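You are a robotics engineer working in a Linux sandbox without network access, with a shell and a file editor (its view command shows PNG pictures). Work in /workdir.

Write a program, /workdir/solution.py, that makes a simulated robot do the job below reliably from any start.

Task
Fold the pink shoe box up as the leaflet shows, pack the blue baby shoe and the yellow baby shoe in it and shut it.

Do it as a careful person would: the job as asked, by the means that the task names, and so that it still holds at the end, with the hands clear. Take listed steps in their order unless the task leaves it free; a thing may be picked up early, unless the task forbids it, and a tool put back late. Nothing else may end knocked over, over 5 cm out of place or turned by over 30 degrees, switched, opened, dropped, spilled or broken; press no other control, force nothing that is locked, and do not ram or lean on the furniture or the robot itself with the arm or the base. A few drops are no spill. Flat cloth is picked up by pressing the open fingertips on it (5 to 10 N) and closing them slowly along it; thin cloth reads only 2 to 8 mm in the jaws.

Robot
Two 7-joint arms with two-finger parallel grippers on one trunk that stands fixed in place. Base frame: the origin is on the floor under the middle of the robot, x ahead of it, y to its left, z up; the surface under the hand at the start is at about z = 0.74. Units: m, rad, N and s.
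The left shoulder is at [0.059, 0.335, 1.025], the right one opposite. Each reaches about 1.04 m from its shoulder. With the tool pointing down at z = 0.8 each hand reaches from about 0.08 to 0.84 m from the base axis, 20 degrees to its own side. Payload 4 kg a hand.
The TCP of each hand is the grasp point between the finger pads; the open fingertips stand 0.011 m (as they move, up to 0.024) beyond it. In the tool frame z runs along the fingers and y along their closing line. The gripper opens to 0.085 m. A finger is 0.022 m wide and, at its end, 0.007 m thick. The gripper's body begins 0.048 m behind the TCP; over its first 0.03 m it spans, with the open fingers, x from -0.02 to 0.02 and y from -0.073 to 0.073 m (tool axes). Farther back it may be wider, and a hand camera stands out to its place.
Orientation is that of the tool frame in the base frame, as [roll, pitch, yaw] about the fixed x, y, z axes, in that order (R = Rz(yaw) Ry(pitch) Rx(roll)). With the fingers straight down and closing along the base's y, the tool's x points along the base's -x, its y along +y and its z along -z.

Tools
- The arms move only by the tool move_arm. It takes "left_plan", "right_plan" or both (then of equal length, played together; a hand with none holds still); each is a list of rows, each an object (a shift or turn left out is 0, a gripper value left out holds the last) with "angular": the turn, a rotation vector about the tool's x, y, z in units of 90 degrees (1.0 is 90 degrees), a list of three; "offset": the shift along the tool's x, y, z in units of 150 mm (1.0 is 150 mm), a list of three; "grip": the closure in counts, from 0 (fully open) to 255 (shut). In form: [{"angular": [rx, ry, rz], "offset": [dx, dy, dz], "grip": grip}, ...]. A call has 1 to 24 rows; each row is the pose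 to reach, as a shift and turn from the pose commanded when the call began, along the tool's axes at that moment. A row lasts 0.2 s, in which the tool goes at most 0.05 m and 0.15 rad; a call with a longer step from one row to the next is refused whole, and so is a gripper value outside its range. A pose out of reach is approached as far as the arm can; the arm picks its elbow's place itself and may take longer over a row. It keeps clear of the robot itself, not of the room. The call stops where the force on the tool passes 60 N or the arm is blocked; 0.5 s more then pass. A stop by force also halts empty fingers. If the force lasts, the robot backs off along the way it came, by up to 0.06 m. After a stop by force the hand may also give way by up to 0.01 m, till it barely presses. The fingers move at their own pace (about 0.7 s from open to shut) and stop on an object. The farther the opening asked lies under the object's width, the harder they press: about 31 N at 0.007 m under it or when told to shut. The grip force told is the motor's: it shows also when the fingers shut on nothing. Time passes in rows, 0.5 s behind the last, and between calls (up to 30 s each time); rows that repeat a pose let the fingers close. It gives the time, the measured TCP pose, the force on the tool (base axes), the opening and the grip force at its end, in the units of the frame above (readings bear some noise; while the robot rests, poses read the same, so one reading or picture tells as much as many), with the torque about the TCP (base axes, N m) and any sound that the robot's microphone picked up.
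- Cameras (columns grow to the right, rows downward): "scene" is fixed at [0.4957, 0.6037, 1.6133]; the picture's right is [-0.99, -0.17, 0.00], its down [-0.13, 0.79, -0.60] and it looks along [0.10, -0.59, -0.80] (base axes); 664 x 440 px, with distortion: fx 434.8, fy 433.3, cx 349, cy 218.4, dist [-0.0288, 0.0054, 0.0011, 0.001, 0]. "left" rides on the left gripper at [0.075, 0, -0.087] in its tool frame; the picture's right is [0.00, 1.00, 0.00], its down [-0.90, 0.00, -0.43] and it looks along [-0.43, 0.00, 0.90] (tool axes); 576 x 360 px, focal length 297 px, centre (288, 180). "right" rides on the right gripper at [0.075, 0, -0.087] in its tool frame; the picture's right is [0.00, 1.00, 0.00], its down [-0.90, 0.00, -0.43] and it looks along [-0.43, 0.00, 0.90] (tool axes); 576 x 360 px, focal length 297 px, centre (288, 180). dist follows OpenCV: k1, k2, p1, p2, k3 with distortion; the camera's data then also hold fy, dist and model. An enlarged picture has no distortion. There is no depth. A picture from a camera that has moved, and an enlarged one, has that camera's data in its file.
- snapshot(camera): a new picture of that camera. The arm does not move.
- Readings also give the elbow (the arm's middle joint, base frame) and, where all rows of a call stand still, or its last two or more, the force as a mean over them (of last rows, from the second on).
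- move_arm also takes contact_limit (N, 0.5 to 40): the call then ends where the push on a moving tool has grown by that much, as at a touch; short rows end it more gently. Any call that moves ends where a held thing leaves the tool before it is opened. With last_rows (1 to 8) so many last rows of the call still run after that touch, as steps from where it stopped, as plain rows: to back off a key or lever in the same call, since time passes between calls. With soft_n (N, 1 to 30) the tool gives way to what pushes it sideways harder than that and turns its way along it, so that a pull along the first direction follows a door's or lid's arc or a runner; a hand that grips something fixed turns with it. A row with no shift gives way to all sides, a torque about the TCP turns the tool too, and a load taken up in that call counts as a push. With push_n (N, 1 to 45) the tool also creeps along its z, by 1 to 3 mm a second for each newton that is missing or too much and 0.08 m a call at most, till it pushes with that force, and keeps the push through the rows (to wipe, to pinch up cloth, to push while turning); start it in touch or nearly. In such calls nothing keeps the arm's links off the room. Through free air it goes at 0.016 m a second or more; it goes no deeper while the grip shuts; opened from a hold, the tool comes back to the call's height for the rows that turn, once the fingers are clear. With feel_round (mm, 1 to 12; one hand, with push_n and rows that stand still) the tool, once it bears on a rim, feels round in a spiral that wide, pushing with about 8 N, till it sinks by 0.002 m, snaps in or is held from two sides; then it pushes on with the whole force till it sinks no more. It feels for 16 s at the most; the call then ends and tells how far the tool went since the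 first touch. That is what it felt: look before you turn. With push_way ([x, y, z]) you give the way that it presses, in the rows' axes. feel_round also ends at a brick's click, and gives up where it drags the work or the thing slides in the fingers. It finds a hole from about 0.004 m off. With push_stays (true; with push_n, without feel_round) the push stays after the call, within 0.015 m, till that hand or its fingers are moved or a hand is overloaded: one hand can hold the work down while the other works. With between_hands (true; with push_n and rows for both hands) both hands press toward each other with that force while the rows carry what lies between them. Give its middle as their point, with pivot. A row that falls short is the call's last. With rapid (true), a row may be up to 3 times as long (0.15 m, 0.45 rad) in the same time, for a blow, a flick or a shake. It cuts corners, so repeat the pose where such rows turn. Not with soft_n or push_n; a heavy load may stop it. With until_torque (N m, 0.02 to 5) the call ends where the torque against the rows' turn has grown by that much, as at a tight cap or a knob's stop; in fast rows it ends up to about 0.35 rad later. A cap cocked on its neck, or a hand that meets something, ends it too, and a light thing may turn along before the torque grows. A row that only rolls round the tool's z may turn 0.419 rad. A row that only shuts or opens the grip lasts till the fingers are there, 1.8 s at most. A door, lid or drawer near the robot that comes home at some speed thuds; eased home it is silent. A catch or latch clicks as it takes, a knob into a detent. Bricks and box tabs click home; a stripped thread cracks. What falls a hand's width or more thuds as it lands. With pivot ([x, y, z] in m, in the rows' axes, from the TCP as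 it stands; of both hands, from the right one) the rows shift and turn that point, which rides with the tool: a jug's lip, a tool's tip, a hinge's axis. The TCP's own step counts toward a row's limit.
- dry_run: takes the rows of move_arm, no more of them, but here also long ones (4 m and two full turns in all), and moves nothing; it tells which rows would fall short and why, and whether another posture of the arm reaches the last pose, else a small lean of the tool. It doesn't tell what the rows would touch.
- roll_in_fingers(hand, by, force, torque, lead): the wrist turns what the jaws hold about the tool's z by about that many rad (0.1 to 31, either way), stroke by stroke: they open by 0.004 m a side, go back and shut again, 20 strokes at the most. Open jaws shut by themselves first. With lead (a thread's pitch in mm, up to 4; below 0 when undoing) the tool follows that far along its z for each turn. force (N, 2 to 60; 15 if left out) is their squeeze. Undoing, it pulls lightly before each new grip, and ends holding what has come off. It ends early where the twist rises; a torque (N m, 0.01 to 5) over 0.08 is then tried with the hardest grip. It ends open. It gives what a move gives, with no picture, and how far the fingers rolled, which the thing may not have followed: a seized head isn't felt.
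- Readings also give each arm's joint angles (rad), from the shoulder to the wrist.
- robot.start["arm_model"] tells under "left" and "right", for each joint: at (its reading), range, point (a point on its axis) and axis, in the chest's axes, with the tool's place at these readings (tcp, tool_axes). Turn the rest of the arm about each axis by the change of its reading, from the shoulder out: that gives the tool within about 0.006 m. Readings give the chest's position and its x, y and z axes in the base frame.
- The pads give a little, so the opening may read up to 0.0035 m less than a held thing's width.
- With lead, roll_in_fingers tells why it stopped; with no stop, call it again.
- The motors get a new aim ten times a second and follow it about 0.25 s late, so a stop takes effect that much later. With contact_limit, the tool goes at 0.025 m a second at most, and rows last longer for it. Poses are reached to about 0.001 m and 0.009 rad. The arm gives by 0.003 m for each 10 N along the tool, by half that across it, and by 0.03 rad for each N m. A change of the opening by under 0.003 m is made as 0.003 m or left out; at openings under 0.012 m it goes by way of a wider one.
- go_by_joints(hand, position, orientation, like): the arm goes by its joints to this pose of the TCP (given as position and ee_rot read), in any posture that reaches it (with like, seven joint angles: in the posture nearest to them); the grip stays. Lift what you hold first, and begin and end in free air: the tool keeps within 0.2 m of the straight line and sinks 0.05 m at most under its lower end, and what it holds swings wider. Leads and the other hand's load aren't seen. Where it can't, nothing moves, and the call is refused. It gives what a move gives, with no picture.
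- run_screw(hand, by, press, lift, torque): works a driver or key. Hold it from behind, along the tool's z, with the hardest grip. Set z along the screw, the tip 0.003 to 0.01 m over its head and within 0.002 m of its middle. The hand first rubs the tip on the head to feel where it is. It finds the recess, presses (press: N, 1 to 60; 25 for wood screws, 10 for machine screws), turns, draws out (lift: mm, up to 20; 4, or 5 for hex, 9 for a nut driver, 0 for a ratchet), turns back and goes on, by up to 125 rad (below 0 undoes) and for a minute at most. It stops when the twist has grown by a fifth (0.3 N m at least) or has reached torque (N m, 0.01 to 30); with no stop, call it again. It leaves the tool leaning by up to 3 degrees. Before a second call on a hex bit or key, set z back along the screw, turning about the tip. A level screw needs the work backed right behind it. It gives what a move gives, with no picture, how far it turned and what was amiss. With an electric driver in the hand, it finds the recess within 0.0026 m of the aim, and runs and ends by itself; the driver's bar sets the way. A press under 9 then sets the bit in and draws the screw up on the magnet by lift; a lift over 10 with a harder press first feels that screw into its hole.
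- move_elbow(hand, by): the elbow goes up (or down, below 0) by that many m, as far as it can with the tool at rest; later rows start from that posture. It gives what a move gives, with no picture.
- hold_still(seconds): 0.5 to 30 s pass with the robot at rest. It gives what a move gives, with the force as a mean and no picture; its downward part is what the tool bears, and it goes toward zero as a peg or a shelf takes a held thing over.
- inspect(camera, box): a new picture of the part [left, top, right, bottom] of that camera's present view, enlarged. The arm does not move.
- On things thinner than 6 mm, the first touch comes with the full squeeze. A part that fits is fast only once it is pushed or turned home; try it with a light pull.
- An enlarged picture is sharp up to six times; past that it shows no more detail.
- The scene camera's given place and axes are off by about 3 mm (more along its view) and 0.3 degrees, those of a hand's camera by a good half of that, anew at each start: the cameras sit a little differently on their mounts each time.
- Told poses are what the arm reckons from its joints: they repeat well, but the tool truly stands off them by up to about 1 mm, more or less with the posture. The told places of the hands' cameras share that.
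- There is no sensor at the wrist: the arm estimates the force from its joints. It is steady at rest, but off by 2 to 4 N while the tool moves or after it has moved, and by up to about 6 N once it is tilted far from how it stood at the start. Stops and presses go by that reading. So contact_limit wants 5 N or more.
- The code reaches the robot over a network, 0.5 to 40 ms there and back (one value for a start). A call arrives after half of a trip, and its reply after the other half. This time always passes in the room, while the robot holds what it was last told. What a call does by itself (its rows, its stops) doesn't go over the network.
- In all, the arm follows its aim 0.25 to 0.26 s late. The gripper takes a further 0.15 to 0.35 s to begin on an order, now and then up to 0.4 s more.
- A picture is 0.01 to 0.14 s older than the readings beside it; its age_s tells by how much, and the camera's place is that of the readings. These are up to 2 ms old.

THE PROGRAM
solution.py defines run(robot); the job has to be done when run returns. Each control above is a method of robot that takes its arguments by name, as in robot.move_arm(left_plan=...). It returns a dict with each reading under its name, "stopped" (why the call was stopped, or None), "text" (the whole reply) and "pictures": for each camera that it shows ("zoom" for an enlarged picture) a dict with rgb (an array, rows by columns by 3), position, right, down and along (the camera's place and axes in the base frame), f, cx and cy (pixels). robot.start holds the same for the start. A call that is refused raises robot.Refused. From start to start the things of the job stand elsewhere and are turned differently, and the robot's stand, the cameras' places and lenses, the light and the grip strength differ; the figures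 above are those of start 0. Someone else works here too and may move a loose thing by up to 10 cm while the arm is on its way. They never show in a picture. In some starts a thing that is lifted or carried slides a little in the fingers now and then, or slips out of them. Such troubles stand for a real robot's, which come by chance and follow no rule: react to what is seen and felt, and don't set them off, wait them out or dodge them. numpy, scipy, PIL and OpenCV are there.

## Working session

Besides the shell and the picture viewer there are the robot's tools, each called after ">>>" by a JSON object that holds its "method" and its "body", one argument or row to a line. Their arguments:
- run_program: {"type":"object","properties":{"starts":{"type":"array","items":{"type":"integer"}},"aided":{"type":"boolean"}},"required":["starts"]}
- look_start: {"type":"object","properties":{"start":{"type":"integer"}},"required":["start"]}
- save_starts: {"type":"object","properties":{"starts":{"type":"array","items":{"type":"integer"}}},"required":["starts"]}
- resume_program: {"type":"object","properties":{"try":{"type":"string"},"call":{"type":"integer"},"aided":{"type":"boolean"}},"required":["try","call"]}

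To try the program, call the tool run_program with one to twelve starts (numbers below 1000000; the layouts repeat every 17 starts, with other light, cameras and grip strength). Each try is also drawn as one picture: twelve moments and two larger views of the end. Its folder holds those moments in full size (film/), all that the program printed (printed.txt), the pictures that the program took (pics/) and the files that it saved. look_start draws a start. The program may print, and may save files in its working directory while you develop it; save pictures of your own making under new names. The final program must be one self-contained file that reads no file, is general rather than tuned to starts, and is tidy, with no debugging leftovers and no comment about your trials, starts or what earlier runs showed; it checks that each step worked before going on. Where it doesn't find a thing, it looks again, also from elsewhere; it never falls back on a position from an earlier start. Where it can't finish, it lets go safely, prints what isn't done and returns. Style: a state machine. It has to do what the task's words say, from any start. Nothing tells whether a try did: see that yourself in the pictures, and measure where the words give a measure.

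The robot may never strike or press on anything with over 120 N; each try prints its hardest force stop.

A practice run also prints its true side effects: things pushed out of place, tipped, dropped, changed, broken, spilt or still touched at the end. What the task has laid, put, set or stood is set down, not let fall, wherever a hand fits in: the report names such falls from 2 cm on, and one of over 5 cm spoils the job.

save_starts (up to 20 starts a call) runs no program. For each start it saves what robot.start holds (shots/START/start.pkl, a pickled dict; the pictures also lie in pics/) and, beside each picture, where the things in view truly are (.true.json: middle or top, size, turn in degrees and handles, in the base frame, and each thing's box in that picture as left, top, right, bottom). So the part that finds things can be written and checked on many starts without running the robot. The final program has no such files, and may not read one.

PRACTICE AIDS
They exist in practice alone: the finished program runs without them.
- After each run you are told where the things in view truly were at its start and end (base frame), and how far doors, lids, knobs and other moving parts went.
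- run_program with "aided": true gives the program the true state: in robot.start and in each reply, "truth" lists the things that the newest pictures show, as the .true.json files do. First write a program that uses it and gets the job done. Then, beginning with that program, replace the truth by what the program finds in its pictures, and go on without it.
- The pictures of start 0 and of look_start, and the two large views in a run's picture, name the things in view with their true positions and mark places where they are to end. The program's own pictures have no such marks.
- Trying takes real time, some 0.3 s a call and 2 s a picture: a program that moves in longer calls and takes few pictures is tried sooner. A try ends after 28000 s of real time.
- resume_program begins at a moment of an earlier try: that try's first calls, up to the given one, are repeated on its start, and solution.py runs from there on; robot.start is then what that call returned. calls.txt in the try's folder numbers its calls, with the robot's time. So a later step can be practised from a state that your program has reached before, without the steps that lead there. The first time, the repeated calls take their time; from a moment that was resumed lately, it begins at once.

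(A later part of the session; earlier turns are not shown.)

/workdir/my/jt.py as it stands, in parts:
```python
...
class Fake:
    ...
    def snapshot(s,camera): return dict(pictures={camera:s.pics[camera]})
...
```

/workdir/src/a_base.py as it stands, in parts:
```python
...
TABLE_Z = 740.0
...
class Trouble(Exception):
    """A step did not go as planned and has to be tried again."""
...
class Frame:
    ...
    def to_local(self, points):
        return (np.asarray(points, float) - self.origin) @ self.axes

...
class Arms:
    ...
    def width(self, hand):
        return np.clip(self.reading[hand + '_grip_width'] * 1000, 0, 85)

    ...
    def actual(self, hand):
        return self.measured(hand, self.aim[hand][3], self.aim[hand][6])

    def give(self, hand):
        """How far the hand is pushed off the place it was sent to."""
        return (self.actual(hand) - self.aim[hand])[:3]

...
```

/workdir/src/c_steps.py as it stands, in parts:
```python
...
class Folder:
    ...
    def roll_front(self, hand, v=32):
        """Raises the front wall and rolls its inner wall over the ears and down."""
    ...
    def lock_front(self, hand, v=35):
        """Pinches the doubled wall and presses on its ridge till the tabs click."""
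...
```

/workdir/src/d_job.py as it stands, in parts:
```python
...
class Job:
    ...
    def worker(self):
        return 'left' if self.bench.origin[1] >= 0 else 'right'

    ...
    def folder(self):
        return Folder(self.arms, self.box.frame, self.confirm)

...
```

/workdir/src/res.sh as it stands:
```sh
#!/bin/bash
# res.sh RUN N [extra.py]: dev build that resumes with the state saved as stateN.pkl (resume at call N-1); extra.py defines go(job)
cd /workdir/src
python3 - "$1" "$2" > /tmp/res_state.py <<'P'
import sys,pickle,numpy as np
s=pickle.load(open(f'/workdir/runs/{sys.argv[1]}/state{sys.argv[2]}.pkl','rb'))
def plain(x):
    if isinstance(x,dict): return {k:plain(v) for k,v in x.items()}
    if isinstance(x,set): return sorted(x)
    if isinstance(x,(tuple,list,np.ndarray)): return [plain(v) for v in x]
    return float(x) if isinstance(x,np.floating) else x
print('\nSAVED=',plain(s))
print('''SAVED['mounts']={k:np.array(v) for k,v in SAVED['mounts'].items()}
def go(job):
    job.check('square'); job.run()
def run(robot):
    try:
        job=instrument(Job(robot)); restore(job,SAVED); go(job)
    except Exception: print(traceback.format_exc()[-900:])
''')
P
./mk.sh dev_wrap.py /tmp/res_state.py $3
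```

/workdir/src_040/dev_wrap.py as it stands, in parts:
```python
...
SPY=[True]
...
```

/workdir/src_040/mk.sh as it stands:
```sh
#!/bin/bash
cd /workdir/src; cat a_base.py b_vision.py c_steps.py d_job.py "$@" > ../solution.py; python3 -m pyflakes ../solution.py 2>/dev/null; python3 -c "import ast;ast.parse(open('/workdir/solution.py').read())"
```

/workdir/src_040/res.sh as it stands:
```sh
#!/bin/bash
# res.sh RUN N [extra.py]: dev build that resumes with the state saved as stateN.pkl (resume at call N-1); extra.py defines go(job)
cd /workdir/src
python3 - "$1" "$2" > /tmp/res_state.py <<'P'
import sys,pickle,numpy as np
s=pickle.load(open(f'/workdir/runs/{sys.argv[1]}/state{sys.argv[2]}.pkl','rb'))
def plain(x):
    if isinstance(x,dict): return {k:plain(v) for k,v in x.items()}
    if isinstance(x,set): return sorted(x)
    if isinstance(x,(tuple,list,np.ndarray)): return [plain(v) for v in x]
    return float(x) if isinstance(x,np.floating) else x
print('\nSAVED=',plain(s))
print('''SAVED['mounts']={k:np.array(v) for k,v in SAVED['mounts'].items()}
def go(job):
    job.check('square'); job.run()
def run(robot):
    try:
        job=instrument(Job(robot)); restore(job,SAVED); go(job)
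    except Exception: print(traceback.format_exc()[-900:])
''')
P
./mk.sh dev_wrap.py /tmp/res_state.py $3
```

```bash
cd /workdir; cat my/lg.sh; for r in 041_start46 042_start46 043_start46; do echo == $r; my/lg.sh runs/$r/log.txt 150 | head -70; done
```

```text
#!/bin/bash
# compact log
sed 's/q \[/[/; s/  */ /g; s/array//; s/\[ /[/g; s/ \]/]/g; s/\.\([] ]\)/\1/g' "$1" | cut -c1-${2:-150}
== 041_start46
2 155.3 l [190.4 34.8 840 179.8 0 0 0] give [-0.6 0.5 0.1] w 0.0 F [1.3 -0.6 0.3] j [31 25 -45 123 27 41 86]
2 155.3 r [421.5 -25.1 840 -0.2 28 -0.1 0] give [0.3 -0.2 -0.1] w 0.0 F [-1.3 1.4 0.9] j [42 52 24 69 -29 90 -15]
 TRUE (([398., 1., 742]), 0.0) LBE=85 LFE=83 LS=82 RBE=84 RFE=82 RS=84
LOOK 1 n 5 misfit before [0.0, 0.01]
6 156.5 l [190.4 34.8 750 179.8 0 0 0] give [-1 0.6 0.1] w 0.0 F [0.9 -0.3 0.1] j [44 36 -30 129 43 25 71]
6 156.5 r [421.5 -25.1 752 -0.2 28 -0.1 0] give [0.3 -0.4 -0.2] w 0.0 F [-0.4 -0.4 -0.7] j [41 59 22 72 -31 81 -12]
 TRUE (([398., 1., 742]), 0.0) 
8 157.9 r [421.5 -25.1 729 -0.2 28 -0.1 0] give [0.3 -0.5 18.2] w 0.0 F [-7.5 -7.2 36.7] j [41 60 22 71 -31 81 -12]
 TRUE (([398., 1., 741]), 0.0) 
10 159.8 l [206.4 34.7 739.7 179.8 0 0 0] give [-5.7 0.6 0] w 0.0 F [-9.8 -1.2 -0.7] j [43 38 -29 128 45 24 73]
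10 159.8 r [415.5 -25.1 729 -0.2 28 -0.1 0] give [6.5 -0.2 18] w 0.0 F [0.9 -4.8 35] j [41 59 22 72 -31 79 -12]
 TRUE (([398., 1., 741]), 0.0) 
12 162.5 l [221 34.7 774.6 179.8 0 0 0] give [-7.1 0.9 0.4] w 0.0 F [-11.1 -1.2 2.8] j [35 35 -36 125 38 32 81]
 TRUE (([400., 2., 741]), -1.0) FW=4 IW=14 WT=14
14 164.2 l [194.4 34.8 740.5 179.8 0 0 0] give [-1.2 0.7 0.4] w 0.0 F [0.4 -0.3 -0.6] j [45 38 -28 129 45 24 70]
14 164.2 r [421.5 -25.1 729 -0.2 28 -0.1 0] give [1.9 0.4 18] w 0.0 F [-6.5 -4.1 35.8] j [41 60 23 71 -31 81 -12]
 TRUE (([400., 2., 741]), -1.0) FW=0 IW=-0 WT=-0
16 168.0 l [231.8 34.6 793.2 179.8 0 0 0] give [-0.4 0.3 -0] w 0.0 F [-0.6 -1.4 0.5] j [31 33 -39 123 36 36 84]
16 168.0 r [415.5 -25.1 729 -0.2 28 -0.1 0] give [7.9 0.5 17.8] w 0.0 F [2.6 -2.9 33.5] j [42 59 23 72 -31 79 -11]
 TRUE (([400., 2., 741]), -1.0) IW=-2 WT=6
18 170.3 l [265.3 34.5 808.5 179.8 0 0 0] give [-0.8 0.3 0.3] w 0.0 F [0.1 -1.8 -0.2] j [25 33 -42 119 34 41 91]
18 170.3 r [421.5 -25.1 729 -0.2 28 -0.1 0] give [1.9 0.5 18] w 0.0 F [-5.7 -2.6 34.6] j [41 60 23 71 -31 81 -11]
 TRUE (([400., 2., 741]), -1.0) 
20 174.4 l [347.8 34.2 795.4 179.8 0 0 0] give [-0.7 0 0.6] w 0.0 F [0.2 -0.7 -0.9] j [18 40 -41 110 36 44 101]
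 TRUE (([400., 2., 741]), -1.0) 
22 177.5 l [357.1 34.2 794.9 269.8 0 0 0] give [-0.8 -0.3 0.8] w 0.0 F [-0.4 -0.1 -0.7] j [33 34 -17 109 15 39 32]
 TRUE (([400., 3., 741]), -1.0) 
24 179.7 l [324.4 34.3 794.9 269.8 0 0 65.4] give [0.1 -0 0.5] w 66.0 F [1 -0.8 -0.8] j [37 33 -16 114 15 35 28]
 TRUE (([400., 3., 741]), -1.0) 
26 181.2 l [325.2 34.3 778.9 269.8 0 0 51] give [-0.4 -0.1 0.3] w 51.2 F [-0.6 -0.9 -0.3] j [37 35 -15 114 16 33 27]
 TRUE (([401., 3., 741]), -1.0) 
28 182.7 l [331.7 34.3 766.3 269.8 0 0 28] give [-0.7 0.4 0.5] w 28.4 F [0.2 -0.1 0.6] j [37 36 -15 114 17 32 27]
 TRUE (([401., 3., 741]), -1.0) 
30 183.6 l [327.8 34.3 761 269.8 0 0 16.1] give [-0.7 -0.1 0.7] w 16.4 F [1.2 -0.1 -0.2] j [38 36 -14 115 17 31 27]
 TRUE (([401., 3., 741]), -1.0) 
32 185.2 l [326.7 34.3 759 269.8 0 0 0] give [-0.6 -0.1 0.8] w 3.2 F [1.5 -0.2 -0.5] j [38 37 -14 115 17 30 26]
 TRUE (([401., 3., 741]), -1.0) LFE=85
== 042_start46
2 155.2 l [190.4 22.8 860 179.8 0 0 0] give [-0.3 0.8 0.3] w 0.0 F [1.7 -0.7 0.4] j [31 24 -47 120 25 46 87]
2 155.2 r [421.5 -25.1 860 -0.2 28 -0.1 0] give [-0.5 -0.2 0.3] w 0.0 F [-1.3 1 0.5] j [45 52 30 69 -32 93 -13]
 TRUE (([398., 1., 742]), 0.0) LBE=85 LFE=83 LS=82 RBE=84 RFE=82 RS=84
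LOOK 1 n 6 misfit before [0.0, 0.007]
7 159.8 l [190.4 22.8 750 179.8 0 0 0] give [0.1 1 0.2] w 0.0 F [-0.4 -1.3 0.3] j [44 37 -31 127 43 27 71]
7 159.8 r [421.5 -25.1 754 -0.2 28 -0.1 0] give [0.2 0.1 -0.6] w 0.0 F [0.1 -0.5 -1.1] j [17 62 -29 70 9 76 -41]
 TRUE (([398., 1., 742]), 0.0) 
9 161.2 r [421.5 -25.1 729 -0.2 28 -0.1 0] give [0.4 -0.1 18] w 0.0 F [-5.2 -6 36.3] j [16 63 -30 69 11 75 -42]
 TRUE (([398., 1., 741]), 0.0) 
11 163.3 l [208.4 22.7 739.7 179.8 0 0 0] give [-5.3 0.9 -0.8] w 0.0 F [-8.6 0 0.1] j [43 39 -30 126 44 26 73]
11 163.3 r [415.5 -25.1 729 -0.2 28 -0.1 0] give [6.3 0.1 17.9] w 0.0 F [2.5 -4.5 35.1] j [16 63 -30 71 11 74 -42]
 TRUE (([398., 1., 741]), 0.0) 
13 166.8 l [230.5 22.7 784 179.8 0 0 0] give [-3.7 1.5 0.5] w 0.0 F [-6.2 1.1 1.8] j [33 35 -38 122 37 36 82]
 TRUE (([399., 2., 741]), 0.0) IW=41 WT=17
15 169.0 l [194.3 34.8 740.5 179.8 0 0 0] give [-1 1.4 0.2] w 0.0 F [0.6 -1.8 0.8] j [44 38 -29 129 46 24 69]
15 169.0 r [421.5 -25.1 729 -0.2 28 -0.1 0] give [1.1 0.5 18.1] w 0.0 F [-3.9 -5.3 36.6] j [16 63 -30 70 10 75 -41]
 TRUE (([399., 2., 741]), 0.0) IW=16 WT=4
17 172.9 l [233.7 34.6 793.2 179.8 0 0 0] give [-1.3 0.1 0.6] w 0.0 F [-1.3 -2.5 -2.9] j [30 33 -40 123 37 36 84]
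17 172.9 r [415.5 -25.1 729 -0.2 28 -0.1 0] give [7 0.8 18] w 0.0 F [2.2 -5.7 35.2] j [16 63 -30 71 11 74 -42]
 TRUE (([399., 2., 741]), -1.0) FW=18 IW=31 WT=12
19 175.2 l [267.2 34.5 808.5 179.8 0 0 0] give [-2.4 0.5 1.3] w 0.0 F [-5.3 -0.2 1.6] j [24 33 -43 119 34 41 91]
19 175.2 r [421.5 -25.1 729 -0.2 28 -0.1 0] give [1.1 0.9 18.1] w 0.0 F [-3.6 -5.3 37.2] j [16 63 -30 70 10 75 -41]
 TRUE (([399., 2., 741]), -1.0) FW=28 IW=48 WT=18
21 179.3 l [349.7 34.2 795.4 179.8 0 0 0] give [0.3 -0.1 4.6] w 0.0 F [-1.7 -0.9 8.6] j [18 40 -41 109 36 45 101]
 TRUE (([399., 2., 741]), -1.0) FW=84 IW=86 LFE=91 RFE=89 RS=82
23 182.5 l [358.9 34.1 794.9 269.8 0 0 0] give [0.1 0.5 1.6] w 0.0 F [-0.2 1.1 3.1] j [33 34 -16 109 14 39 33]
 TRUE (([399., 2., 741]), -1.0) FW=90 RFE=91 WT=16
25 184.6 l [326.3 34.3 794.9 269.8 0 0 65.4] give [1.8 -0.1 2.9] w 66.8 F [4 -0.4 3.8] j [37 33 -15 114 15 35 28]
 TRUE (([399., 2., 741]), -1.0) FW=77 IW=93 LFE=87 RFE=87 WT=15
27 186.2 l [327.1 34.3 778.9 269.8 0 0 51] give [7.1 -0.4 6.9] w 54.0 F [9.2 0.8 11.2] j [38 34 -14 114 16 33 28]
 TRUE (([399., 2., 741]), -1.0) FW=80 IW=105 LFE=88 LS=87 RFE=88 RS=87 WT=14
 TEXT 29 ['stopped in row 5 (left hand): the held thing left the tool; the commanded pose is now the ']
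30 189.1 l [333.6 34.2 766.3 269.8 0 0 28] give [0.6 -0.5 0.1] w 28.8 F [2.3 -1.8 2.6] j [37 36 -14 114 16 32 28]
 TRUE (([397., 2., 741]), 0.0) FW=89 IW=133 LFE=90 LS=89 RFE=90 RS=89
32 190.5 l [329.6 34.3 761 269.8 0 0 16.1] give [3.7 -0.1 1.3] w 21.2 F [8.9 -1 2.2] j [38 37 -13 114 16 31 27]
 TRUE (([397., 2., 741]), 0.0) FW=90 IW=134 WT=23
34 192.1 l [328.6 34.3 759 269.8 0 0 0] give [2.9 -0.3 1.2] w 17.6 F [8.1 -0.6 2.9] j [37 37 -14 114 16 30 28]
 TRUE (([397., 2., 741]), 0.0) IW=131 WT=33
36 193.4 l [327.6 37.3 761 269.8 0 0 12] give [-0.8 -0.6 -1.2] w 16.8 F [0.9 -0.5 -0.9] j [37 37 -14 115 16 30 28]
36 193.4 r [457.3 -38.2 830 -0.2 28 -0.1 0] give [1 0.3 0.2] w 0.0 F [-0.9 0.3 0.6] j [15 59 -29 61 8 88 -39]
 TRUE (([393., 5., 742]), 0.0) IW=129 WT=37
38 195.8 l [327.6 37.3 761 269.8 0.1 20 12] give [-0.8 -0.8 1.7] w 16.0 F [1.8 -1.5 5] j [12 38 -30 129 15 6 41]
38 195.8 r [328.2 -59.7 812 -90.2 -0.1 -28 0] give [0.3 -1 -1] w 0.0 F [-0.4 -2.7 -0.2] j [-4 32 -36 133 -41 10 -75]
 TRUE (([394., 6., 741]), 0.0) IW=128 WT=40
40 197.5 l [327.6 37.3 761 269.8 0.1 20 0] give [-1.2 -0 0.7] w 12.0 F [1 -0.1 4.7] j [11 38 -31 129 15 5 42]
 TRUE (([395., 6., 742]), 0.0) IW=126 WT=48
42 199.0 r [328.2 -59.7 794 -90.2 -0.1 -28 0] give [2.2 0.3 7.9] w 0.0 F [0 -1.7 25.7] j [-6 35 -38 134 -42 7 -74]
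 TRUE (([396., 6., 741]), 0.0) IW=120 WT=59
44 200.7 l [327.6 37.3 761 269.8 0.1 20 15] give [-0.5 -0.6 -0.6] w 14.8 F [1.5 -1.8 -0.3] j [12 38 -30 129 15 6 41]
 TRUE (([396., 6., 742]), 0.0) IW=102 LS=88 RS=88 WT=71
46 203.4 r [328.2 -59.7 784 -90.2 -0.1 -28 0] give [1.9 0.4 16.5] w 0.0 F [-2.2 -5 48.1] j [-6 35 -39 134 -42 6 -73]
 TRUE (([396., 6., 741]), 0.0) IW=101 WT=72
48 204.6 r [328.2 -59.7 810 -90.2 -0.1 -28 0] give [0.5 -0.5 -1.4] w 0.0 F [0.2 -2.3 0.3] j [-5 33 -37 133 -42 10 -74]
 TRUE (([394., 6., 742]), 1.0) IW=108 WT=63
50 206.7 l [327.6 37.3 761 269.8 0.1 20 0] give [-0.3 -0.3 -0.7] w 9.2 F [-0.1 -1.5 -0.4] j [12 38 -30 129 15 6 41]
 TRUE (([397., 5., 742]), 0.0) IW=118
52 208.4 l [327.6 37.3 761 269.8 0.1 20 15] give [-0.1 -0.4 -0.6] w 16.0 F [0 -1.1 0.3] j [12 38 -30 129 15 6 41]
 TRUE (([394., 6., 741]), 0.0) IW=112 WT=58
54 210.4 r [328.2 -59.7 794 -90.2 -0.1 -28 0] give [1.9 -1.2 2.1] w 0.0 F [2.1 -3.5 6.6] j [-6 36 -38 134 -42 6 -73]
 TRUE (([393., 4., 742]), -2.0) IW=104 WT=68
56 212.4 l [327.6 37.3 761 269.8 0.1 20 0] give [-2.1 -0.1 -0.6] w 9.6 F [-2.3 -2.2 0.8] j [11 38 -30 129 15 6 42]
 TRUE (([394., 3., 742]), -2.0) IW=110 WT=70
58 214.1 l [327.6 37.3 761 269.8 0.1 20 15] give [-0.7 0.2 -0.5] w 15.2 F [1.6 -2.3 -0.3] j [12 38 -30 129 15 6 41]
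 TRUE (([394., 3., 742]), -2.0) IW=104 WT=68
60 216.8 r [328.2 -59.7 784 -90.2 -0.1 -28 0] give [2.1 -0.6 11.3] w 0.0 F [0.1 -5.9 31.7] j [-6 36 -39 134 -42 6 -72]
 TRUE (([394., 4., 742]), -2.0) IW=101 WT=72
62 218.0 r [328.2 -59.7 810 -90.2 -0.1 -28 0] give [0.6 0.1 -0.4] w 0.0 F [0.6 -3.3 -1.3] j [-5 32 -36 133 -43 10 -74]
 TRUE (([393., 3., 742]), -3.0) IW=108 WT=64
64 220.1 l [327.6 37.3 761 269.8 0.1 20 0] give [-0.3 0.1 -0.8] w 9.2 F [0.7 -1.4 -0.4] j [12 38 -30 129 15 6 41]
 TRUE (([397., 5., 742]), 0.0) IW=116
== 043_start46
2 155.2 l [190.4 22.8 860 179.8 0 0 0] give [-0.8 0.9 -0] w 0.0 F [0.9 -0.3 0.7] j [30 25 -47 120 25 46 87]
2 155.2 r [421.5 -25.1 860 -0.2 28 -0.1 0] give [-0.1 -0.5 0.2] w 0.0 F [-1.3 1.3 0.9] j [45 52 30 68 -32 94 -13]
 TRUE (([398., 1., 742]), 0.0) LBE=85 LFE=83 LS=82 RBE=84 RFE=82 RS=84
LOOK 1 n 6 misfit before [0.0, 0.005]
7 159.8 l [190.4 22.8 750 179.8 0 0 0] give [-0.4 0.8 -0] w 0.0 F [-0.5 -1.2 0.3] j [45 37 -31 127 43 27 70]
7 159.8 r [421.5 -25.1 754 -0.2 28 -0.1 0] give [0.1 0.4 -0.2] w 0.0 F [0.2 -0.5 -1] j [17 62 -29 70 9 75 -41]
 TRUE (([398., 1., 742]), 0.0) 
9 161.2 r [421.5 -25.1 729 -0.2 28 -0.1 0] give [-0.2 -0.2 18.2] w 0.0 F [-5.1 -6 36.7] j [16 63 -30 70 10 75 -41]
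 TRUE (([398., 1., 741]), 0.0) 
11 163.3 l [208.4 22.7 739.7 179.8 0 0 0] give [-5.5 1.1 0.2] w 0.0 F [-8.4 -0.5 0.1] j [42 39 -30 126 44 26 73]
11 163.3 r [415.5 -25.1 729 -0.2 28 -0.1 0] give [5.8 -0.1 18] w 0.0 F [1 -4.5 35.5] j [16 63 -30 71 10 74 -42]
 TRUE (([398., 1., 741]), 0.0) 
13 167.2 l [230 22.7 793.8 179.8 0 0 0] give [-4.1 1.6 0.4] w 0.0 F [-6.6 0.9 1.7] j [32 34 -40 122 36 37 83]
 TRUE (([399., 1., 741]), 0.0) FW=9 IW=15 WT=31
15 168.9 l [246.2 22.6 806.2 179.8 0 0 0] give [-2 1.2 0.3] w 0.0 F [-4.5 1 1.9] j [29 33 -42 119 34 40 87]
 TRUE (([399., 1., 741]), 0.0) FW=12 WT=48
17 171.7 l [194.1 34.8 740.5 179.8 0 0 0] give [-1.4 1.5 0.4] w 0.0 F [0 -1.4 0.6] j [44 38 -29 129 46 24 69]
17 171.7 r [421.5 -25.1 729 -0.2 28 -0.1 0] give [0.3 0.3 18.2] w 0.0 F [-6.2 -6.7 37.8] j [17 63 -30 70 10 75 -41]
 TRUE (([399., 2., 741]), 0.0) FW=1 IW=1 WT=21
19 175.4 l [233.6 34.6 793.2 179.8 0 0 0] give [-1.1 0.7 0.4] w 0.0 F [-2.5 -1.2 -2] j [30 33 -40 123 37 36 84]
19 175.4 r [415.5 -25.1 729 -0.2 28 -0.1 0] give [6.3 0.4 18] w 0.0 F [1.3 -5.3 35.7] j [16 63 -30 71 10 74 -42]
 TRUE (([399., 2., 741]), 0.0) FW=15 IW=8 WT=39
21 177.7 l [267 34.5 808.5 179.8 0 0 0] give [-2.1 0.3 1.3] w 0.0 F [-3.7 0 0.7] j [24 33 -43 119 35 41 91]
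21 177.7 r [421.5 -25.1 729 -0.2 28 -0.1 0] give [0.4 0.4 18.1] w 0.0 F [-5.7 -4.9 37] j [17 63 -30 70 10 75 -41]
 TRUE (([399., 2., 741]), 0.0) FW=23 IW=12 WT=58
23 181.8 l [349.5 34.2 795.4 179.8 0 0 0] give [0.6 -0 3.3] w 0.0 F [-1.5 -0.9 7.4] j [18 39 -41 110 37 45 100]
 TRUE (([399., 2., 741]), 0.0) FW=77 LFE=112 LS=87 RFE=109 RS=87 WT=88
25 184.9 l [358.8 34.1 794.9 269.8 0 0 0] give [0.5 -0.6 2.4] w 0.0 F [0.1 -2.5 2.1] j [33 34 -16 109 14 39 33]
 TRUE (([399., 2., 741]), 0.0) FW=75 LFE=107 LS=89 RFE=104 RS=89 WT=92
27 187.1 l [326.1 34.3 794.9 269.8 0 0 65.4] give [1.7 0 2.6] w 66.8 F [3.3 -1.6 4.6] j [37 33 -15 114 15 35 28]
 TRUE (([399., 2., 741]), 0.0) FW=73 IW=9 LFE=95 RFE=94 WT=96
29 188.6 l [326.9 34.3 778.9 269.8 0 0 51] give [6.7 -0.3 8.2] w 54.0 F [7.6 2.5 15.5] j [38 33 -14 114 16 33 27]
 TRUE (([399., 2., 741]), 0.0) FW=75 IW=50 LS=91 WT=67
31 190.1 l [333.4 34.2 766.3 269.8 0 0 28] give [4.7 -0.7 9.8] w 36.4 F [3.9 2.5 18.1] j [38 35 -14 114 16 32 28]
 TRUE (([399., 2., 741]), 0.0) FW=85 IW=106 RFE=89 RS=88 WT=25
 TEXT 33 ['stopped in row 2 (left hand): the held thing left the tool; the commanded pose is now the ']
 TEXT 34 ['stopped in row 1 (left hand): the held thing left the tool; the commanded pose is now the ']
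35 193.3 l [329.5 34.3 761 269.8 0 0 16.1] give [0.3 0.4 0.2] w 17.2 F [2 -0.8 1.6] j [38 36 -14 115 17 31 27]
 TRUE (([397., 2., 741]), 0.0) FW=89 IW=98 LFE=90 LS=90 WT=70
37 195.4 l [328.4 34.3 759 269.8 0 0 0] give [-1.8 0.4 1.2] w 9.2 F [-1 -2.1 1.7] j [38 37 -14 115 16 31 27]
 TRUE (([397., 2., 741]), 0.0) FW=90 IW=110 LS=88
39 196.7 l [327.4 37.3 761 269.8 0 0 12] give [0.7 0 -0.3] w 12.4 F [1 -0.3 0.8] j [38 36 -14 115 16 30 27]
39 196.7 r [457.1 -38.2 830 -0.2 28 -0.1 0] give [0.2 0.3 -0.3] w 0.0 F [-0.3 -0.1 0.2] j [16 58 -29 61 8 88 -39]
 TRUE (([398., 2., 742]), 0.0) 
41 199.8 l [327.4 37.3 761 269.8 0.1 20 12] give [0.3 0.1 -0.2] w 13.6 F [-0.6 -2 0.6] j [11 38 -30 129 15 5 41]
41 199.8 r [328.1 -59.7 812 -90.2 -0.1 -28 0] give [0.7 0.9 -0.1] w 0.0 F [0.7 -2.3 -0.1] j [-4 32 -36 133 -43 10 -74]
 TRUE (([396., 2., 741]), 0.0) IW=102 WT=71
43 201.6 l [327.4 37.3 761 269.8 0.1 20 0] give [0.4 0.2 0] w 9.2 F [0 -2.3 0] j [12 38 -30 129 15 5 41]
 TRUE (([398., 2., 742]), 0.0) IW=110
45 203.1 r [328.1 -59.7 794 -90.2 -0.1 -28 0] give [1.1 1.4 7.9] w 0.0 F [-1.1 -3.4 22.7] j [-5 34 -38 134 -44 7 -72]
 TRUE (([398., 2., 742]), 0.0) IW=108 WT=72
 TEXT 47 ['heard: click, click']
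47 204.6 l [327.4 37.3 761 269.8 0.1 20 15] give [0.2 0.1 -0.1] w 15.2 F [-0.4 -1.4 -0.6] j [11 38 -30 129 15 6 41]
 TRUE (([398., 2., 742]), 0.0) IW=96 WT=84
49 207.3 r [328.1 -59.7 784 -90.2 -0.1 -28 0] give [2.2 1.5 15.5] w 0.0 F [-1.9 -4.3 43.1] j [-6 35 -39 134 -44 6 -72]
 TRUE (([398., 2., 741]), 0.0) IW=86 WT=93
51 209.2 r [328.1 -59.7 810 -90.2 -0.1 -28 0] give [1.1 0.2 -0.7] w 0.0 F [-0.4 -2.3 -1.7] j [-4 32 -36 133 -44 10 -73]
 TRUE (([398., 1., 742]), 0.0) 
53 211.3 l [327.5 57.3 841 269.8 0.1 20 30] give [0.1 0.3 0.1] w 30.4 F [0.7 -2.1 -0.8] j [-5 28 -46 127 10 21 45]
53 211.3 r [327.9 -107.7 860 -90.2 -0.1 -28 0] give [0.1 -0.2 -0.5] w 0.0 F [-0.5 -2.4 -0.9] j [-12 20 -32 133 -39 26 -73]
 TRUE (([398., 1., 742]), 0.0) 
```

```bash
cd /workdir; cat > src/xlib.py <<'E'

def fine(job,start=0,stop=999,split=True):
    """prints true front angles after every waypoint"""
    arms=job.arms; mv=arms.move; robot=job.robot; SPY[0]=False; hand=job.worker(); n=[0]; on=[False]
    def tell():
        T={x['name'].replace('pink shoe box ',''):x for x in robot.snapshot(camera='scene')['truth']}
        g=lambda k:T[k]['now'] if k in T else float('nan')
        b=np.array(T['pink shoe box']['centre'])*1000 if 'pink shoe box' in T else job.box.frame.origin
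        a=arms.actual(hand); u,v,w=job.box.frame.to_local(a[:3]); gv=arms.give(hand)
        with open('fine.txt','a') as f: print(f"{n[0]} tip {u:.1f} {w:.1f} gap {arms.width(hand):.0f} give {gv[0]:.1f} {gv[2]:.1f} | box {b[0]-job.box.frame.origin[0]:.0f} FW {g('front wall'):.0f} WT {g('wall top'):.0f} IW {g('inner wall'):.0f} ears {g('left front ear'):.0f} {g('right front ear'):.0f}"+(' click' if arms.clicked else ''),file=f)
    def split_move(paths,**k):
        if arms.aim[hand][2]<TABLE_Z+20: on[0]=True
        if not on[0]: return mv(paths,**k)
        n[0]+=1
        if n[0]>stop: raise Trouble('end')
        if split and n[0]>=start and (split is True or n[0] in split):
            for i in range(max(map(len,paths.values()))):
                r=mv({h:[p[min(i,len(p)-1)]] for h,p in paths.items()},**k); tell()
        else:
            r=mv(paths,**k)
            if n[0]>=start: tell()
        return r
    arms.move=split_move
E
cat > src/x1.py <<'E'
def go(job):
    fine(job,2,7,split=(3,5,6,7))
    f=job.folder()
    try: f.roll_front(job.worker()); f.lock_front(job.worker())
    except Trouble as t: print(t)
E
cd src; cat xlib.py x1.py > /tmp/x.py; ./res.sh 044_start51 94 /tmp/x.py
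```

```text
(no output)
```

>>> {"method": "resume_program", "body": {
  "try": "044_start51",
  "call": 93,
  "aided": true
}}

```text
start 51: the program ran to its end; ended at 208 s after 48 calls; force stops 0; side effects: shoe box is still touched; picture: runs/045_start51/film.png
truly, at the start (base frame, m): pink shoe box middle [0.545, -0.054, 0.741], turned -51.0 degrees; blue baby shoe middle [0.525, 0.328, 0.755], turned 90.0 degrees; pink shoe box inside top [0.546, -0.053, 0.743], turned -51.0 degrees; yellow baby shoe middle [0.461, -0.307, 0.755], turned 69.0 degrees; pink shoe box left back ear middle [0.547, 0.104, 0.741], turned to 0.0 degrees (shut 90.0, open 0.0); pink shoe box left lid wing middle [0.631, 0.158, 0.741], turned to 0.0 degrees (shut 90.0, open 0.0); pink shoe box left side middle [0.468, 0.042, 0.741], turned to 0.0 degrees (shut 90.0, open 0.0); pink shoe box inner wall middle [0.42, -0.154, 0.741], turned to 0.0 degrees (shut 90.0, open 0.0); pink shoe box wall top middle [0.443, -0.136, 0.741], turned to -0.0 degrees (shut 90.0, open 0.0); pink shoe box front wall middle [0.466, -0.117, 0.741], turned to -0.0 degrees (shut 90.0, open 0.0); pink shoe box back wall middle [0.624, 0.009, 0.741], turned to -0.0 degrees (shut 90.0, open 0.0); pink shoe box lid middle [0.698, 0.068, 0.741], turned to 0.0 degrees (shut 90.0, open 0.0); pink shoe box right front ear middle [0.544, -0.213, 0.741], turned to -0.0 degrees (shut 90.0, open 0.0); pink shoe box left front ear middle [0.39, -0.02, 0.741], turned to -0.0 degrees (shut 90.0, open 0.0); pink shoe box lid flap middle [0.77, 0.125, 0.741], turned to 0.0 degrees (shut 90.0, open 0.0); pink shoe box right side middle [0.622, -0.15, 0.741], turned to 0.0 degrees (shut 90.0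, open 0.0)
truly, at the end (base frame, m): pink shoe box middle [0.395, 0.003, 0.741], turned -91.0 degrees; pink shoe box inside top [0.397, 0.003, 0.743], turned -91.0 degrees; yellow baby shoe middle [0.461, -0.307, 0.755], turned 69.0 degrees; pink shoe box right back ear middle [0.467, -0.069, 0.771], turned to 84.3 degrees (shut 90.0, open 0.0); pink shoe box left front ear middle [0.322, 0.075, 0.772], turned to 83.5 degrees (shut 90.0, open 0.0); pink shoe box back wall middle [0.496, 0.001, 0.741], turned to 0.2 degrees (shut 90.0, open 0.0); pink shoe box right side middle [0.393, -0.097, 0.768], turned to 83.6 degrees (shut 90.0, open 0.0); pink shoe box front wall middle [0.294, 0.005, 0.742], turned to 1.3 degrees (shut 90.0, open 0.0); pink shoe box left side middle [0.397, 0.103, 0.768], turned to 82.5 degrees (shut 90.0, open 0.0); pink shoe box left back ear middle [0.47, 0.072, 0.771], turned to 84.4 degrees (shut 90.0, open 0.0); pink shoe box wall top middle [0.265, 0.005, 0.745], turned to 38.1 degrees (shut 90.0, open 0.0); pink shoe box right front ear middle [0.319, -0.066, 0.771], turned to 82.7 degrees (shut 90.0, open 0.0); pink shoe box inner wall middle [0.242, 0.006, 0.763], turned to -0.9 degrees (shut 90.0, open 0.0); pink shoe box lid middle [0.591, -0.001, 0.742], turned to -0.1 degrees (shut 90.0, open 0.0); pink shoe box right lid wing middle [0.592, -0.113, 0.742], turned to 0.1 degrees (shut 90.0, open 0.0); pink shoe box left lid wing middle [0.597, 0.111, 0.742], turned to 0.1 degrees (shut 90.0, open 0.0)
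truly, parts that move: pink shoe box left back ear turns from 90 (shut) to 0 (open) degrees: 0 at the start, -27.9 to 147.9 on the way, 84.4 at the end; pink shoe box left lid wing turns from 90 (shut) to 0 (open) degrees: 0 at the start, 0 to 0.1 on the way, 0.1 at the end; pink shoe box left side turns from 90 (shut) to 0 (open) degrees: 0 at the start, 0 to 146.8 on the way, 82.5 at the end; pink shoe box inner wall turns from 90 (shut) to 0 (open) degrees: 0 at the start, -1.6 to 14.6 on the way, -0.9 at the end; pink shoe box wall top turns from 90 (shut) to 0 (open) degrees: -0 at the start, -0.8 to 80.3 on the way, 38.1 at the end; pink shoe box front wall turns from 90 (shut) to 0 (open) degrees: -0 at the start, -0.1 to 17.4 on the way, 1.3 at the end; pink shoe box back wall turns from 90 (shut) to 0 (open) degrees: -0 at the start, -0.1 to 0.2 on the way, 0.2 at the end; pink shoe box lid turns from 90 (shut) to 0 (open) degrees: 0 at the start, -0.1 to 0.1 on the way, -0.1 at the end
end
```

```bash
cd /workdir; cat runs/045_start51/fine.txt
```

```text
2 tip -194.8 -1.0 gap 0 give -7.5 -0.7 | box 1 FW -0 WT -1 IW -0 ears 84 83
3 tip -194.4 6.0 gap 0 give -7.1 -0.4 | box 2 FW 2 WT 1 IW 1 ears 84 83
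3 tip -193.0 13.8 gap 0 give -7.7 -0.3 | box 2 FW 3 WT 4 IW 4 ears 84 83
3 tip -190.4 23.1 gap 0 give -7.9 -0.4 | box 2 FW 4 WT 9 IW 8 ears 84 83
3 tip -185.5 35.5 gap 0 give -6.8 0.5 | box 2 FW 6 WT 14 IW 13 ears 84 83
3 tip -179.2 45.4 gap 0 give -5.1 0.5 | box 2 FW 7 WT 23 IW 15 ears 84 83
3 tip -167.6 54.2 gap 0 give 0.0 0.4 | box 2 FW -0 WT 5 IW -2 ears 84 83
3 tip -158.2 63.3 gap 0 give -0.7 0.7 | box 2 FW -0 WT 5 IW -2 ears 84 83
4 tip -203.8 0.5 gap 0 give -0.3 -0.0 | box 2 FW -0 WT 5 IW -2 ears 84 83
5 tip -193.6 5.3 gap 0 give -3.1 0.3 | box 2 FW -0 WT 6 IW -1 ears 84 83
5 tip -190.1 19.0 gap 0 give -6.6 0.7 | box 3 FW -0 WT 15 IW 6 ears 84 83
5 tip -181.3 36.7 gap 0 give -4.4 1.2 | box 3 FW 1 WT 25 IW 13 ears 84 83
5 tip -166.4 53.8 gap 0 give -2.2 0.6 | box 3 FW 5 WT 41 IW 14 ears 84 83
6 tip -147.4 66.8 gap 0 give -1.7 0.7 | box 3 FW 11 WT 55 IW 14 ears 84 83
6 tip -131.3 69.2 gap 0 give -0.6 0.7 | box 3 FW 12 WT 71 IW 13 ears 84 83
7 tip -116.0 72.2 gap 0 give 0.1 0.1 | box 3 FW 17 WT 80 IW 12 ears 84 83
7 tip -99.9 73.2 gap 0 give -0.1 0.5 | box 3 FW 1 WT 38 IW -1 ears 84 83
7 tip -84.9 71.5 gap 0 give -1.0 0.3 | box 3 FW 1 WT 38 IW -1 ears 84 83
7 tip -70.9 68.2 gap 0 give -0.7 0.7 | box 3 FW 1 WT 38 IW -1 ears 84 83
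7 tip -58.2 62.1 gap 0 give 0.1 0.0 | box 3 FW 1 WT 38 IW -1 ears 84 83
7 tip -48.5 55.3 gap 0 give -0.4 -0.1 | box 3 FW 1 WT 38 IW -1 ears 84 83
```

```bash
cd /workdir; grep -n STATE runs/044_start51/log.txt | cut -c1-200 | tail -7; awk '$1>=128 && $1<=150' runs/044_start51/log.txt | grep -v TEXT > /tmp/l.txt; my/lg.sh /tmp/l.txt 100 | grep " l "
```

```text
77:STATE left ears v 11 n 75 t 132.4 seen True ok True [390.9   1.1] -0.6 LS=83 LFE=84 LBE=84 b[128 326  87] y[  70 -307   76] mis [0.0, 0.0] agr 111108
96:STATE right ears v 13 n 94 t 169.3 seen True ok True [392.3   2. ] -0.8 RFE=83 RBE=84 b[124 325  88] y[  70 -308   77] mis [0.0, 0.0] agr 107710
124:STATE front v 15 n 118 t 224.1 seen True ok False [395.1   4.6] -1.5 front=31 ridge=6 inner=2 b[116 324  83] y[  71 -309   79] mis [0.001, 0.006] agr 101652
152:STATE front v 17 n 142 t 280.7 seen True ok False [395.2   4.9] -1.3 front=22 ridge=16 inner=12 LS=82 b[117 323  85] y[  70 -310   78] mis [0.0, 0.0] agr 102199
180:STATE front v 19 n 167 t 337.3 seen True ok False [395.9   5.8] -1.2 front=8 ridge=24 inner=21 b[116 323  83] y[  68 -311   79] mis [0.0, 0.0] agr 101763
208:STATE front v 21 n 191 t 393.8 seen True ok False [396.6   6.8] -1.2  b[117 322  84] y[  68 -312   78] mis [0.0, 0.0] agr 101407
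236:STATE front v 23 n 215 t 449.3 seen True ok False [397.3   8. ] -1.1  b[116 320  84] y[  66 -314   78] mis [0.0, 0.0] agr 101589
128 251.8 l [232.1 40.9 793.2 178.5 0 0 0] give [0 -0 0.2] w 0.0 F [2.1 -1 0.4] j [32 32 -36 124 34 
129 254.1 l [265.6 40 808.5 178.5 0 0 0] give [-0.5 0.2 -0.2] w 0.0 F [-1.1 1.7 0.8] j [26 32 -39 12
130 258.2 l [348.1 37.9 795.4 178.5 0 0 0] give [0.1 0.2 0.4] w 0.0 F [1.5 -0.7 0.8] j [19 38 -38 11
131 261.3 l [357.3 37.6 794.9 268.5 0 0 0] give [0.1 -0.2 0.8] w 0.0 F [2.9 0.3 0.2] j [34 34 -14 11
132 263.4 l [324.7 38.5 794.9 268.5 0 0 65.4] give [0.1 -0.2 0.3] w 65.7 F [2.3 1 2] j [38 32 -13 11
133 264.9 l [325.5 38.4 778.9 268.5 0 0 51] give [0.1 0.6 0.3] w 51.2 F [0.5 0.9 0.8] j [39 34 -12 1
134 266.4 l [332 38.3 766.3 268.5 0 0 28] give [-0.3 -0.2 0] w 27.9 F [1 0.6 1.8] j [38 36 -12 114 1
135 267.4 l [328 38.4 761 268.5 0 0 16.1] give [-0.1 0 -0] w 16.1 F [2 0 1.9] j [38 36 -12 115 14 30
136 268.9 l [327 38.4 759 268.5 0 0 0] give [-0.2 -0.1 0.1] w 3.1 F [2.4 1.1 1.5] j [39 36 -12 116 1
137 271.8 l [326.8 38.3 865 268.4 0.1 0.2 13.1] give [0.2 0.7 0.8] w 12.7 F [0.7 -0.9 0.1] j [35 24 
139 278.2 l [355.1 134.6 955 180 10 0 0] give [0.7 0 -0.2] w 0.0 F [1.1 0.8 0.1] j [0 22 -40 99 8 72
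143 287.8 l [190.4 29.7 860 178.7 0 0 0] give [0.3 0.6 0.1] w 0.0 F [2 0.6 2.1] j [36 21 -39 121 19 
147 292.3 l [190.4 29.7 750 178.7 0 0 0] give [-0.9 0.2 -0.1] w 0.0 F [1.7 0.1 0.1] j [49 35 -24 128
149 295.7 l [208.4 29.3 739.7 178.7 0 0 0] give [0.6 -0 0.5] w 0.0 F [1.5 -0.3 0.8] j [47 37 -22 127
150 300.4 l [238.5 28.6 802.6 178.7 0 0 0] give [-0.4 -0.1 0.5] w 0.0 F [0.1 0.5 -0.8] j [35 30 -33 
```

```bash
cd /workdir; for r in 53 50; do echo == $r; grep -n -E "STATE|TEXT" runs/044_start$r/log.txt | cut -c1-170; cat runs/044_start$r/printed.txt | head; done
```

```text
== 53
4:STATE find v 1 n 6 t 2.7 seen True ok False [394.3 -50.9] 8.3  b[ 30 277  84] y[ -32 -249   82] mis [0.0, 0.0] agr 107692
19:STATE clear v 3 n 20 t 26.3 seen True ok False [395.7 -50.3] 8.2  b[ 29 271  90] y[ -40 -245  -11] mis [0.003, 0.0] agr 133099
34:STATE clear v 5 n 33 t 46.1 seen True ok False [395.5 -50.3] 8.3  y[ -41 -245  -11] b[ 34 267 -12] mis [0.003, 0.0] agr 134181
49:STATE square v 7 n 45 t 65.4 seen True ok False [387.8 -25.9] -0.5  y[   6 -272   -3] b[  2 244  -4] mis [0.005, 0.0] agr 132287
56:STATE calibrate v 9 n 51 t 69.8 seen True ok True [385.5 -26.9] -0.1  y[   6 -273   -3] b[  5 243  -1] mis [0.001, 0.0] agr 134010
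72:STATE left side v 11 n 67 t 101.5 seen True ok True [384.8 -27.4] 0.3 LS=86 LFE=-16 LBE=-15 y[   4 -271   -4] b[  8 244  -1] mis [0.0, 0.0] agr 126281
88:STATE right side v 13 n 81 t 127.1 seen True ok True [384.6 -25.9] -0.5 LBE=-14 RS=85 RFE=-11 RBE=-10 y[   9 -273   -3] b[  3 242  -5] mis [0.0, 0.0] agr 117123
96:  TEXT 88 ['stopped in row 16 (left hand): the held thing left the tool; the commanded pose is now the']
108:STATE left ears v 15 n 101 t 166.4 seen True ok True [385.3 -27.2] -0.2 LS=84 LFE=84 LBE=84 y[   7 -272   -3] b[  6 243  -1] mis [0.0, 0.0] agr 115186
127:STATE right ears v 17 n 120 t 202.2 seen True ok True [386.3 -27.4] -0.3 RFE=84 RBE=85 y[   6 -271   -3] b[  3 244  -3] mis [0.0, 0.0] agr 109893
136:  TEXT 128 ['stopped in row 4 (left hand): the force on the tool passed its limit at 60 N (the readings']
143:STATE front v 19 n 134 t 227.4 seen True ok False [389.6 -28. ] -0.2 front=2 ridge=0 inner=0 y[   3 -271   -4] b[ -1 244   0] mis [0.0, 0.0] agr 104541
163:  TEXT 150 ['stopped in row 5 (right hand): the held thing left the tool; the commanded pose is now the']
173:  TEXT 158 ['heard: click, click']
184:STATE front v 21 n 167 t 298.1 seen True ok True [389.2 -30.1] -0.0 front=90 ridge=90 inner=90 LS=91 LFE=90 RS=90 RFE=90 y[   3 -269   -4] b[  0 246  -3] mis [0.0, 0.
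200:STATE left wing v 23 n 181 t 325.1 seen True ok True [391.2 -28.7] -0.5 LW=95 y[   3 -271   -4] b[ -4 245  -2] mis [0.0, 0.0] agr 103873
216:STATE right wing v 25 n 196 t 353.3 seen True ok True [392.7 -30.2] 0.1 RW=95 y[  -1 -269   -4] b[ -3 246  -3] mis [0.0, 0.0] agr 101851
233:STATE flap v 27 n 209 t 372.3 seen True ok True [389.9 -28.6] -0.8 flap=44 y[   5 -271   -3] b[ -4 245  -2] mis [0.0, 0.0] agr 102150
248:STATE back v 29 n 222 t 394.5 seen True ok True [389.6 -28.7] -0.7 RW=94 back=37 lid=1 y[   4 -271   -2] b[ -1 245  -4] mis [0.0, 0.0] agr 95070
263:STATE blue shoe v 31 n 235 t 415.8 seen True ok False [389.9 -28.9] -0.7  y[   5 -270   -2] b[ 9 36 -3] mis [0.0, 0.0] agr 87154
278:STATE yellow shoe v 33 n 248 t 436.5 seen True ok False [388.8 -29.3] -0.6  b[ 8 36 -3] y[  2 -39   4] mis [0.0, 0.0] agr 78986
294:  TEXT 261 ['stopped in row 2 (right hand): the held thing left the tool; the commanded pose is now the']
304:STATE lid v 35 n 271 t 482.2 seen True ok True [386.1 -27.2] -0.9 LBE=90 RBE=90 LW=96 RW=97 flap=86 back=87 lid=92 b[10 34 -3] y[  5 -41   4] mis [0.0, 0.0] agr 44091
front: stopped in row 4 (left hand): the force on the tool passed its limit at 60 N (the readings are from after the stop); the commanded pose is now the measured one
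The box is folded, packed and shut.
== 50
4:STATE find v 1 n 6 t 2.3 seen True ok False [ 471.2 -103. ] -8.4  b[-29 306 -50] y[   1 -254  -85] mis [0.0, 0.0] agr 91725
19:STATE clear v 3 n 20 t 26.8 seen True ok False [ 470.6 -103.7] -8.4  y[   2 -253  -83] b[-27 312  13] mis [0.0, 0.0] agr 133471
34:STATE square v 5 n 30 t 38.5 seen True ok False [387.9 -29.4] -0.2  y[  47 -323  -88] b[100 239   4] mis [0.0, 0.0] agr 118376
41:STATE calibrate v 7 n 36 t 43.0 seen True ok True [389.9 -29.7] -0.1  y[  47 -326  -88] b[102 240   4] mis [0.0, 0.0] agr 117116
57:STATE left side v 9 n 52 t 74.7 seen True ok True [389.9 -30.2] 0.2 LS=86 LFE=-13 LBE=-13 y[  46 -326  -88] b[104 240   4] mis [0.0, 0.0] agr 120152
73:STATE right side v 11 n 66 t 100.0 seen True ok True [390.7 -28.3] -0.9 RS=85 RFE=-12 RBE=-12 y[  51 -326  -87] b[ 98 241   4] mis [0.0, 0.0] agr 112421
92:STATE left ears v 13 n 85 t 135.8 seen True ok True [391.7 -28.4] -0.9 LFE=84 LBE=83 y[  50 -326  -87] b[ 98 240   5] mis [0.0, 0.0] agr 107576
111:STATE right ears v 15 n 104 t 171.4 seen True ok True [392.4 -28.1] -1.1 RFE=84 RBE=83 y[  50 -326  -87] b[ 95 241   5] mis [0.0, 0.0] agr 104050
134:  TEXT 123 ['stopped in row 7 (right hand): the held thing left the tool; the commanded pose is now the']
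140:STATE front v 17 n 129 t 225.5 seen True ok False [395.1 -30.3] -0.6 front=-1 ridge=13 inner=1 y[  45 -325  -86] b[ 76 239   4] mis [0.0, 0.0] agr 89280
191:  TEXT 174 ['stopped in row 3 (right hand): the held thing left the tool; the commanded pose is now the']
199:STATE front v 19 n 181 t 387.2 seen True ok False [405.7 -50.2] 0.9 front=67 inner=-2 LS=86 LFE=92 RS=85 RFE=92 LBE=85 y[  25 -306  -88] b[ 75 258   2] mis [0.023, 0.
207:  TEXT 187 ['stopped in row 7 (left hand): the held thing left the tool; the commanded pose is now the ']
215:STATE square v 21 n 192 t 403.3 seen True ok False [387.4 -30.3] -0.3 front=69 ridge=19 inner=3 LFE=89 RFE=87 LBE=82 RBE=82 y[  50 -325  -88] b[104 241   4] mis [0.00
256:  TEXT 227 ['heard: click, click']
267:STATE front v 23 n 236 t 497.4 seen True ok True [390.6 -32.9] -0.3 front=89 ridge=90 inner=90 LS=90 RS=90 RFE=90 y[  46 -322  -86] b[ 81 242   4] mis [0.0, 0.0] agr 
283:STATE left wing v 25 n 250 t 523.9 seen True ok True [391.9 -31.5] -1.0 LW=94 y[  50 -324   89] b[ 96 244   4] mis [0.0, 0.0] agr 102908
299:STATE right wing v 27 n 265 t 554.0 seen True ok True [393.2 -33.4] -0.1 RW=94 y[  43 -323   88] b[ 99 243   3] mis [0.0, 0.0] agr 100008
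316:STATE flap v 29 n 278 t 574.2 seen True ok True [392.3 -33.3] -0.6 flap=51 y[  47 -322   88] b[ 97 245   3] mis [0.0, 0.0] agr 100824
331:STATE back v 31 n 291 t 596.7 seen True ok True [393.4 -32.8] 0.2 ridge=88 inner=88 LBE=85 RBE=85 back=37 lid=-0 y[  42 -322  -88] b[100 244   4] mis [0.0, 0.0] agr 9
346:STATE blue shoe v 33 n 304 t 617.5 seen True ok False [393.6 -32.9] 0.1 ridge=86 y[  42 -322  -88] b[ 2 37 -3] mis [0.0, 0.0] agr 84026
361:STATE yellow shoe v 35 n 317 t 637.7 seen True ok False [393.9 -33. ] 0.2  b[ 2 38 -3] y[  5 -38  -4] mis [0.0, 0.0] agr 75502
386:STATE lid v 37 n 339 t 682.4 seen True ok True [393.2 -31.7] -0.6 RS=91 LBE=90 RBE=90 RW=97 flap=86 back=88 lid=91 b[ 2 37 -2] y[  6 -39  -3] mis [0.0, 0.0] agr 44285
front: the inner wall has not come over
The box is folded, packed and shut.
```

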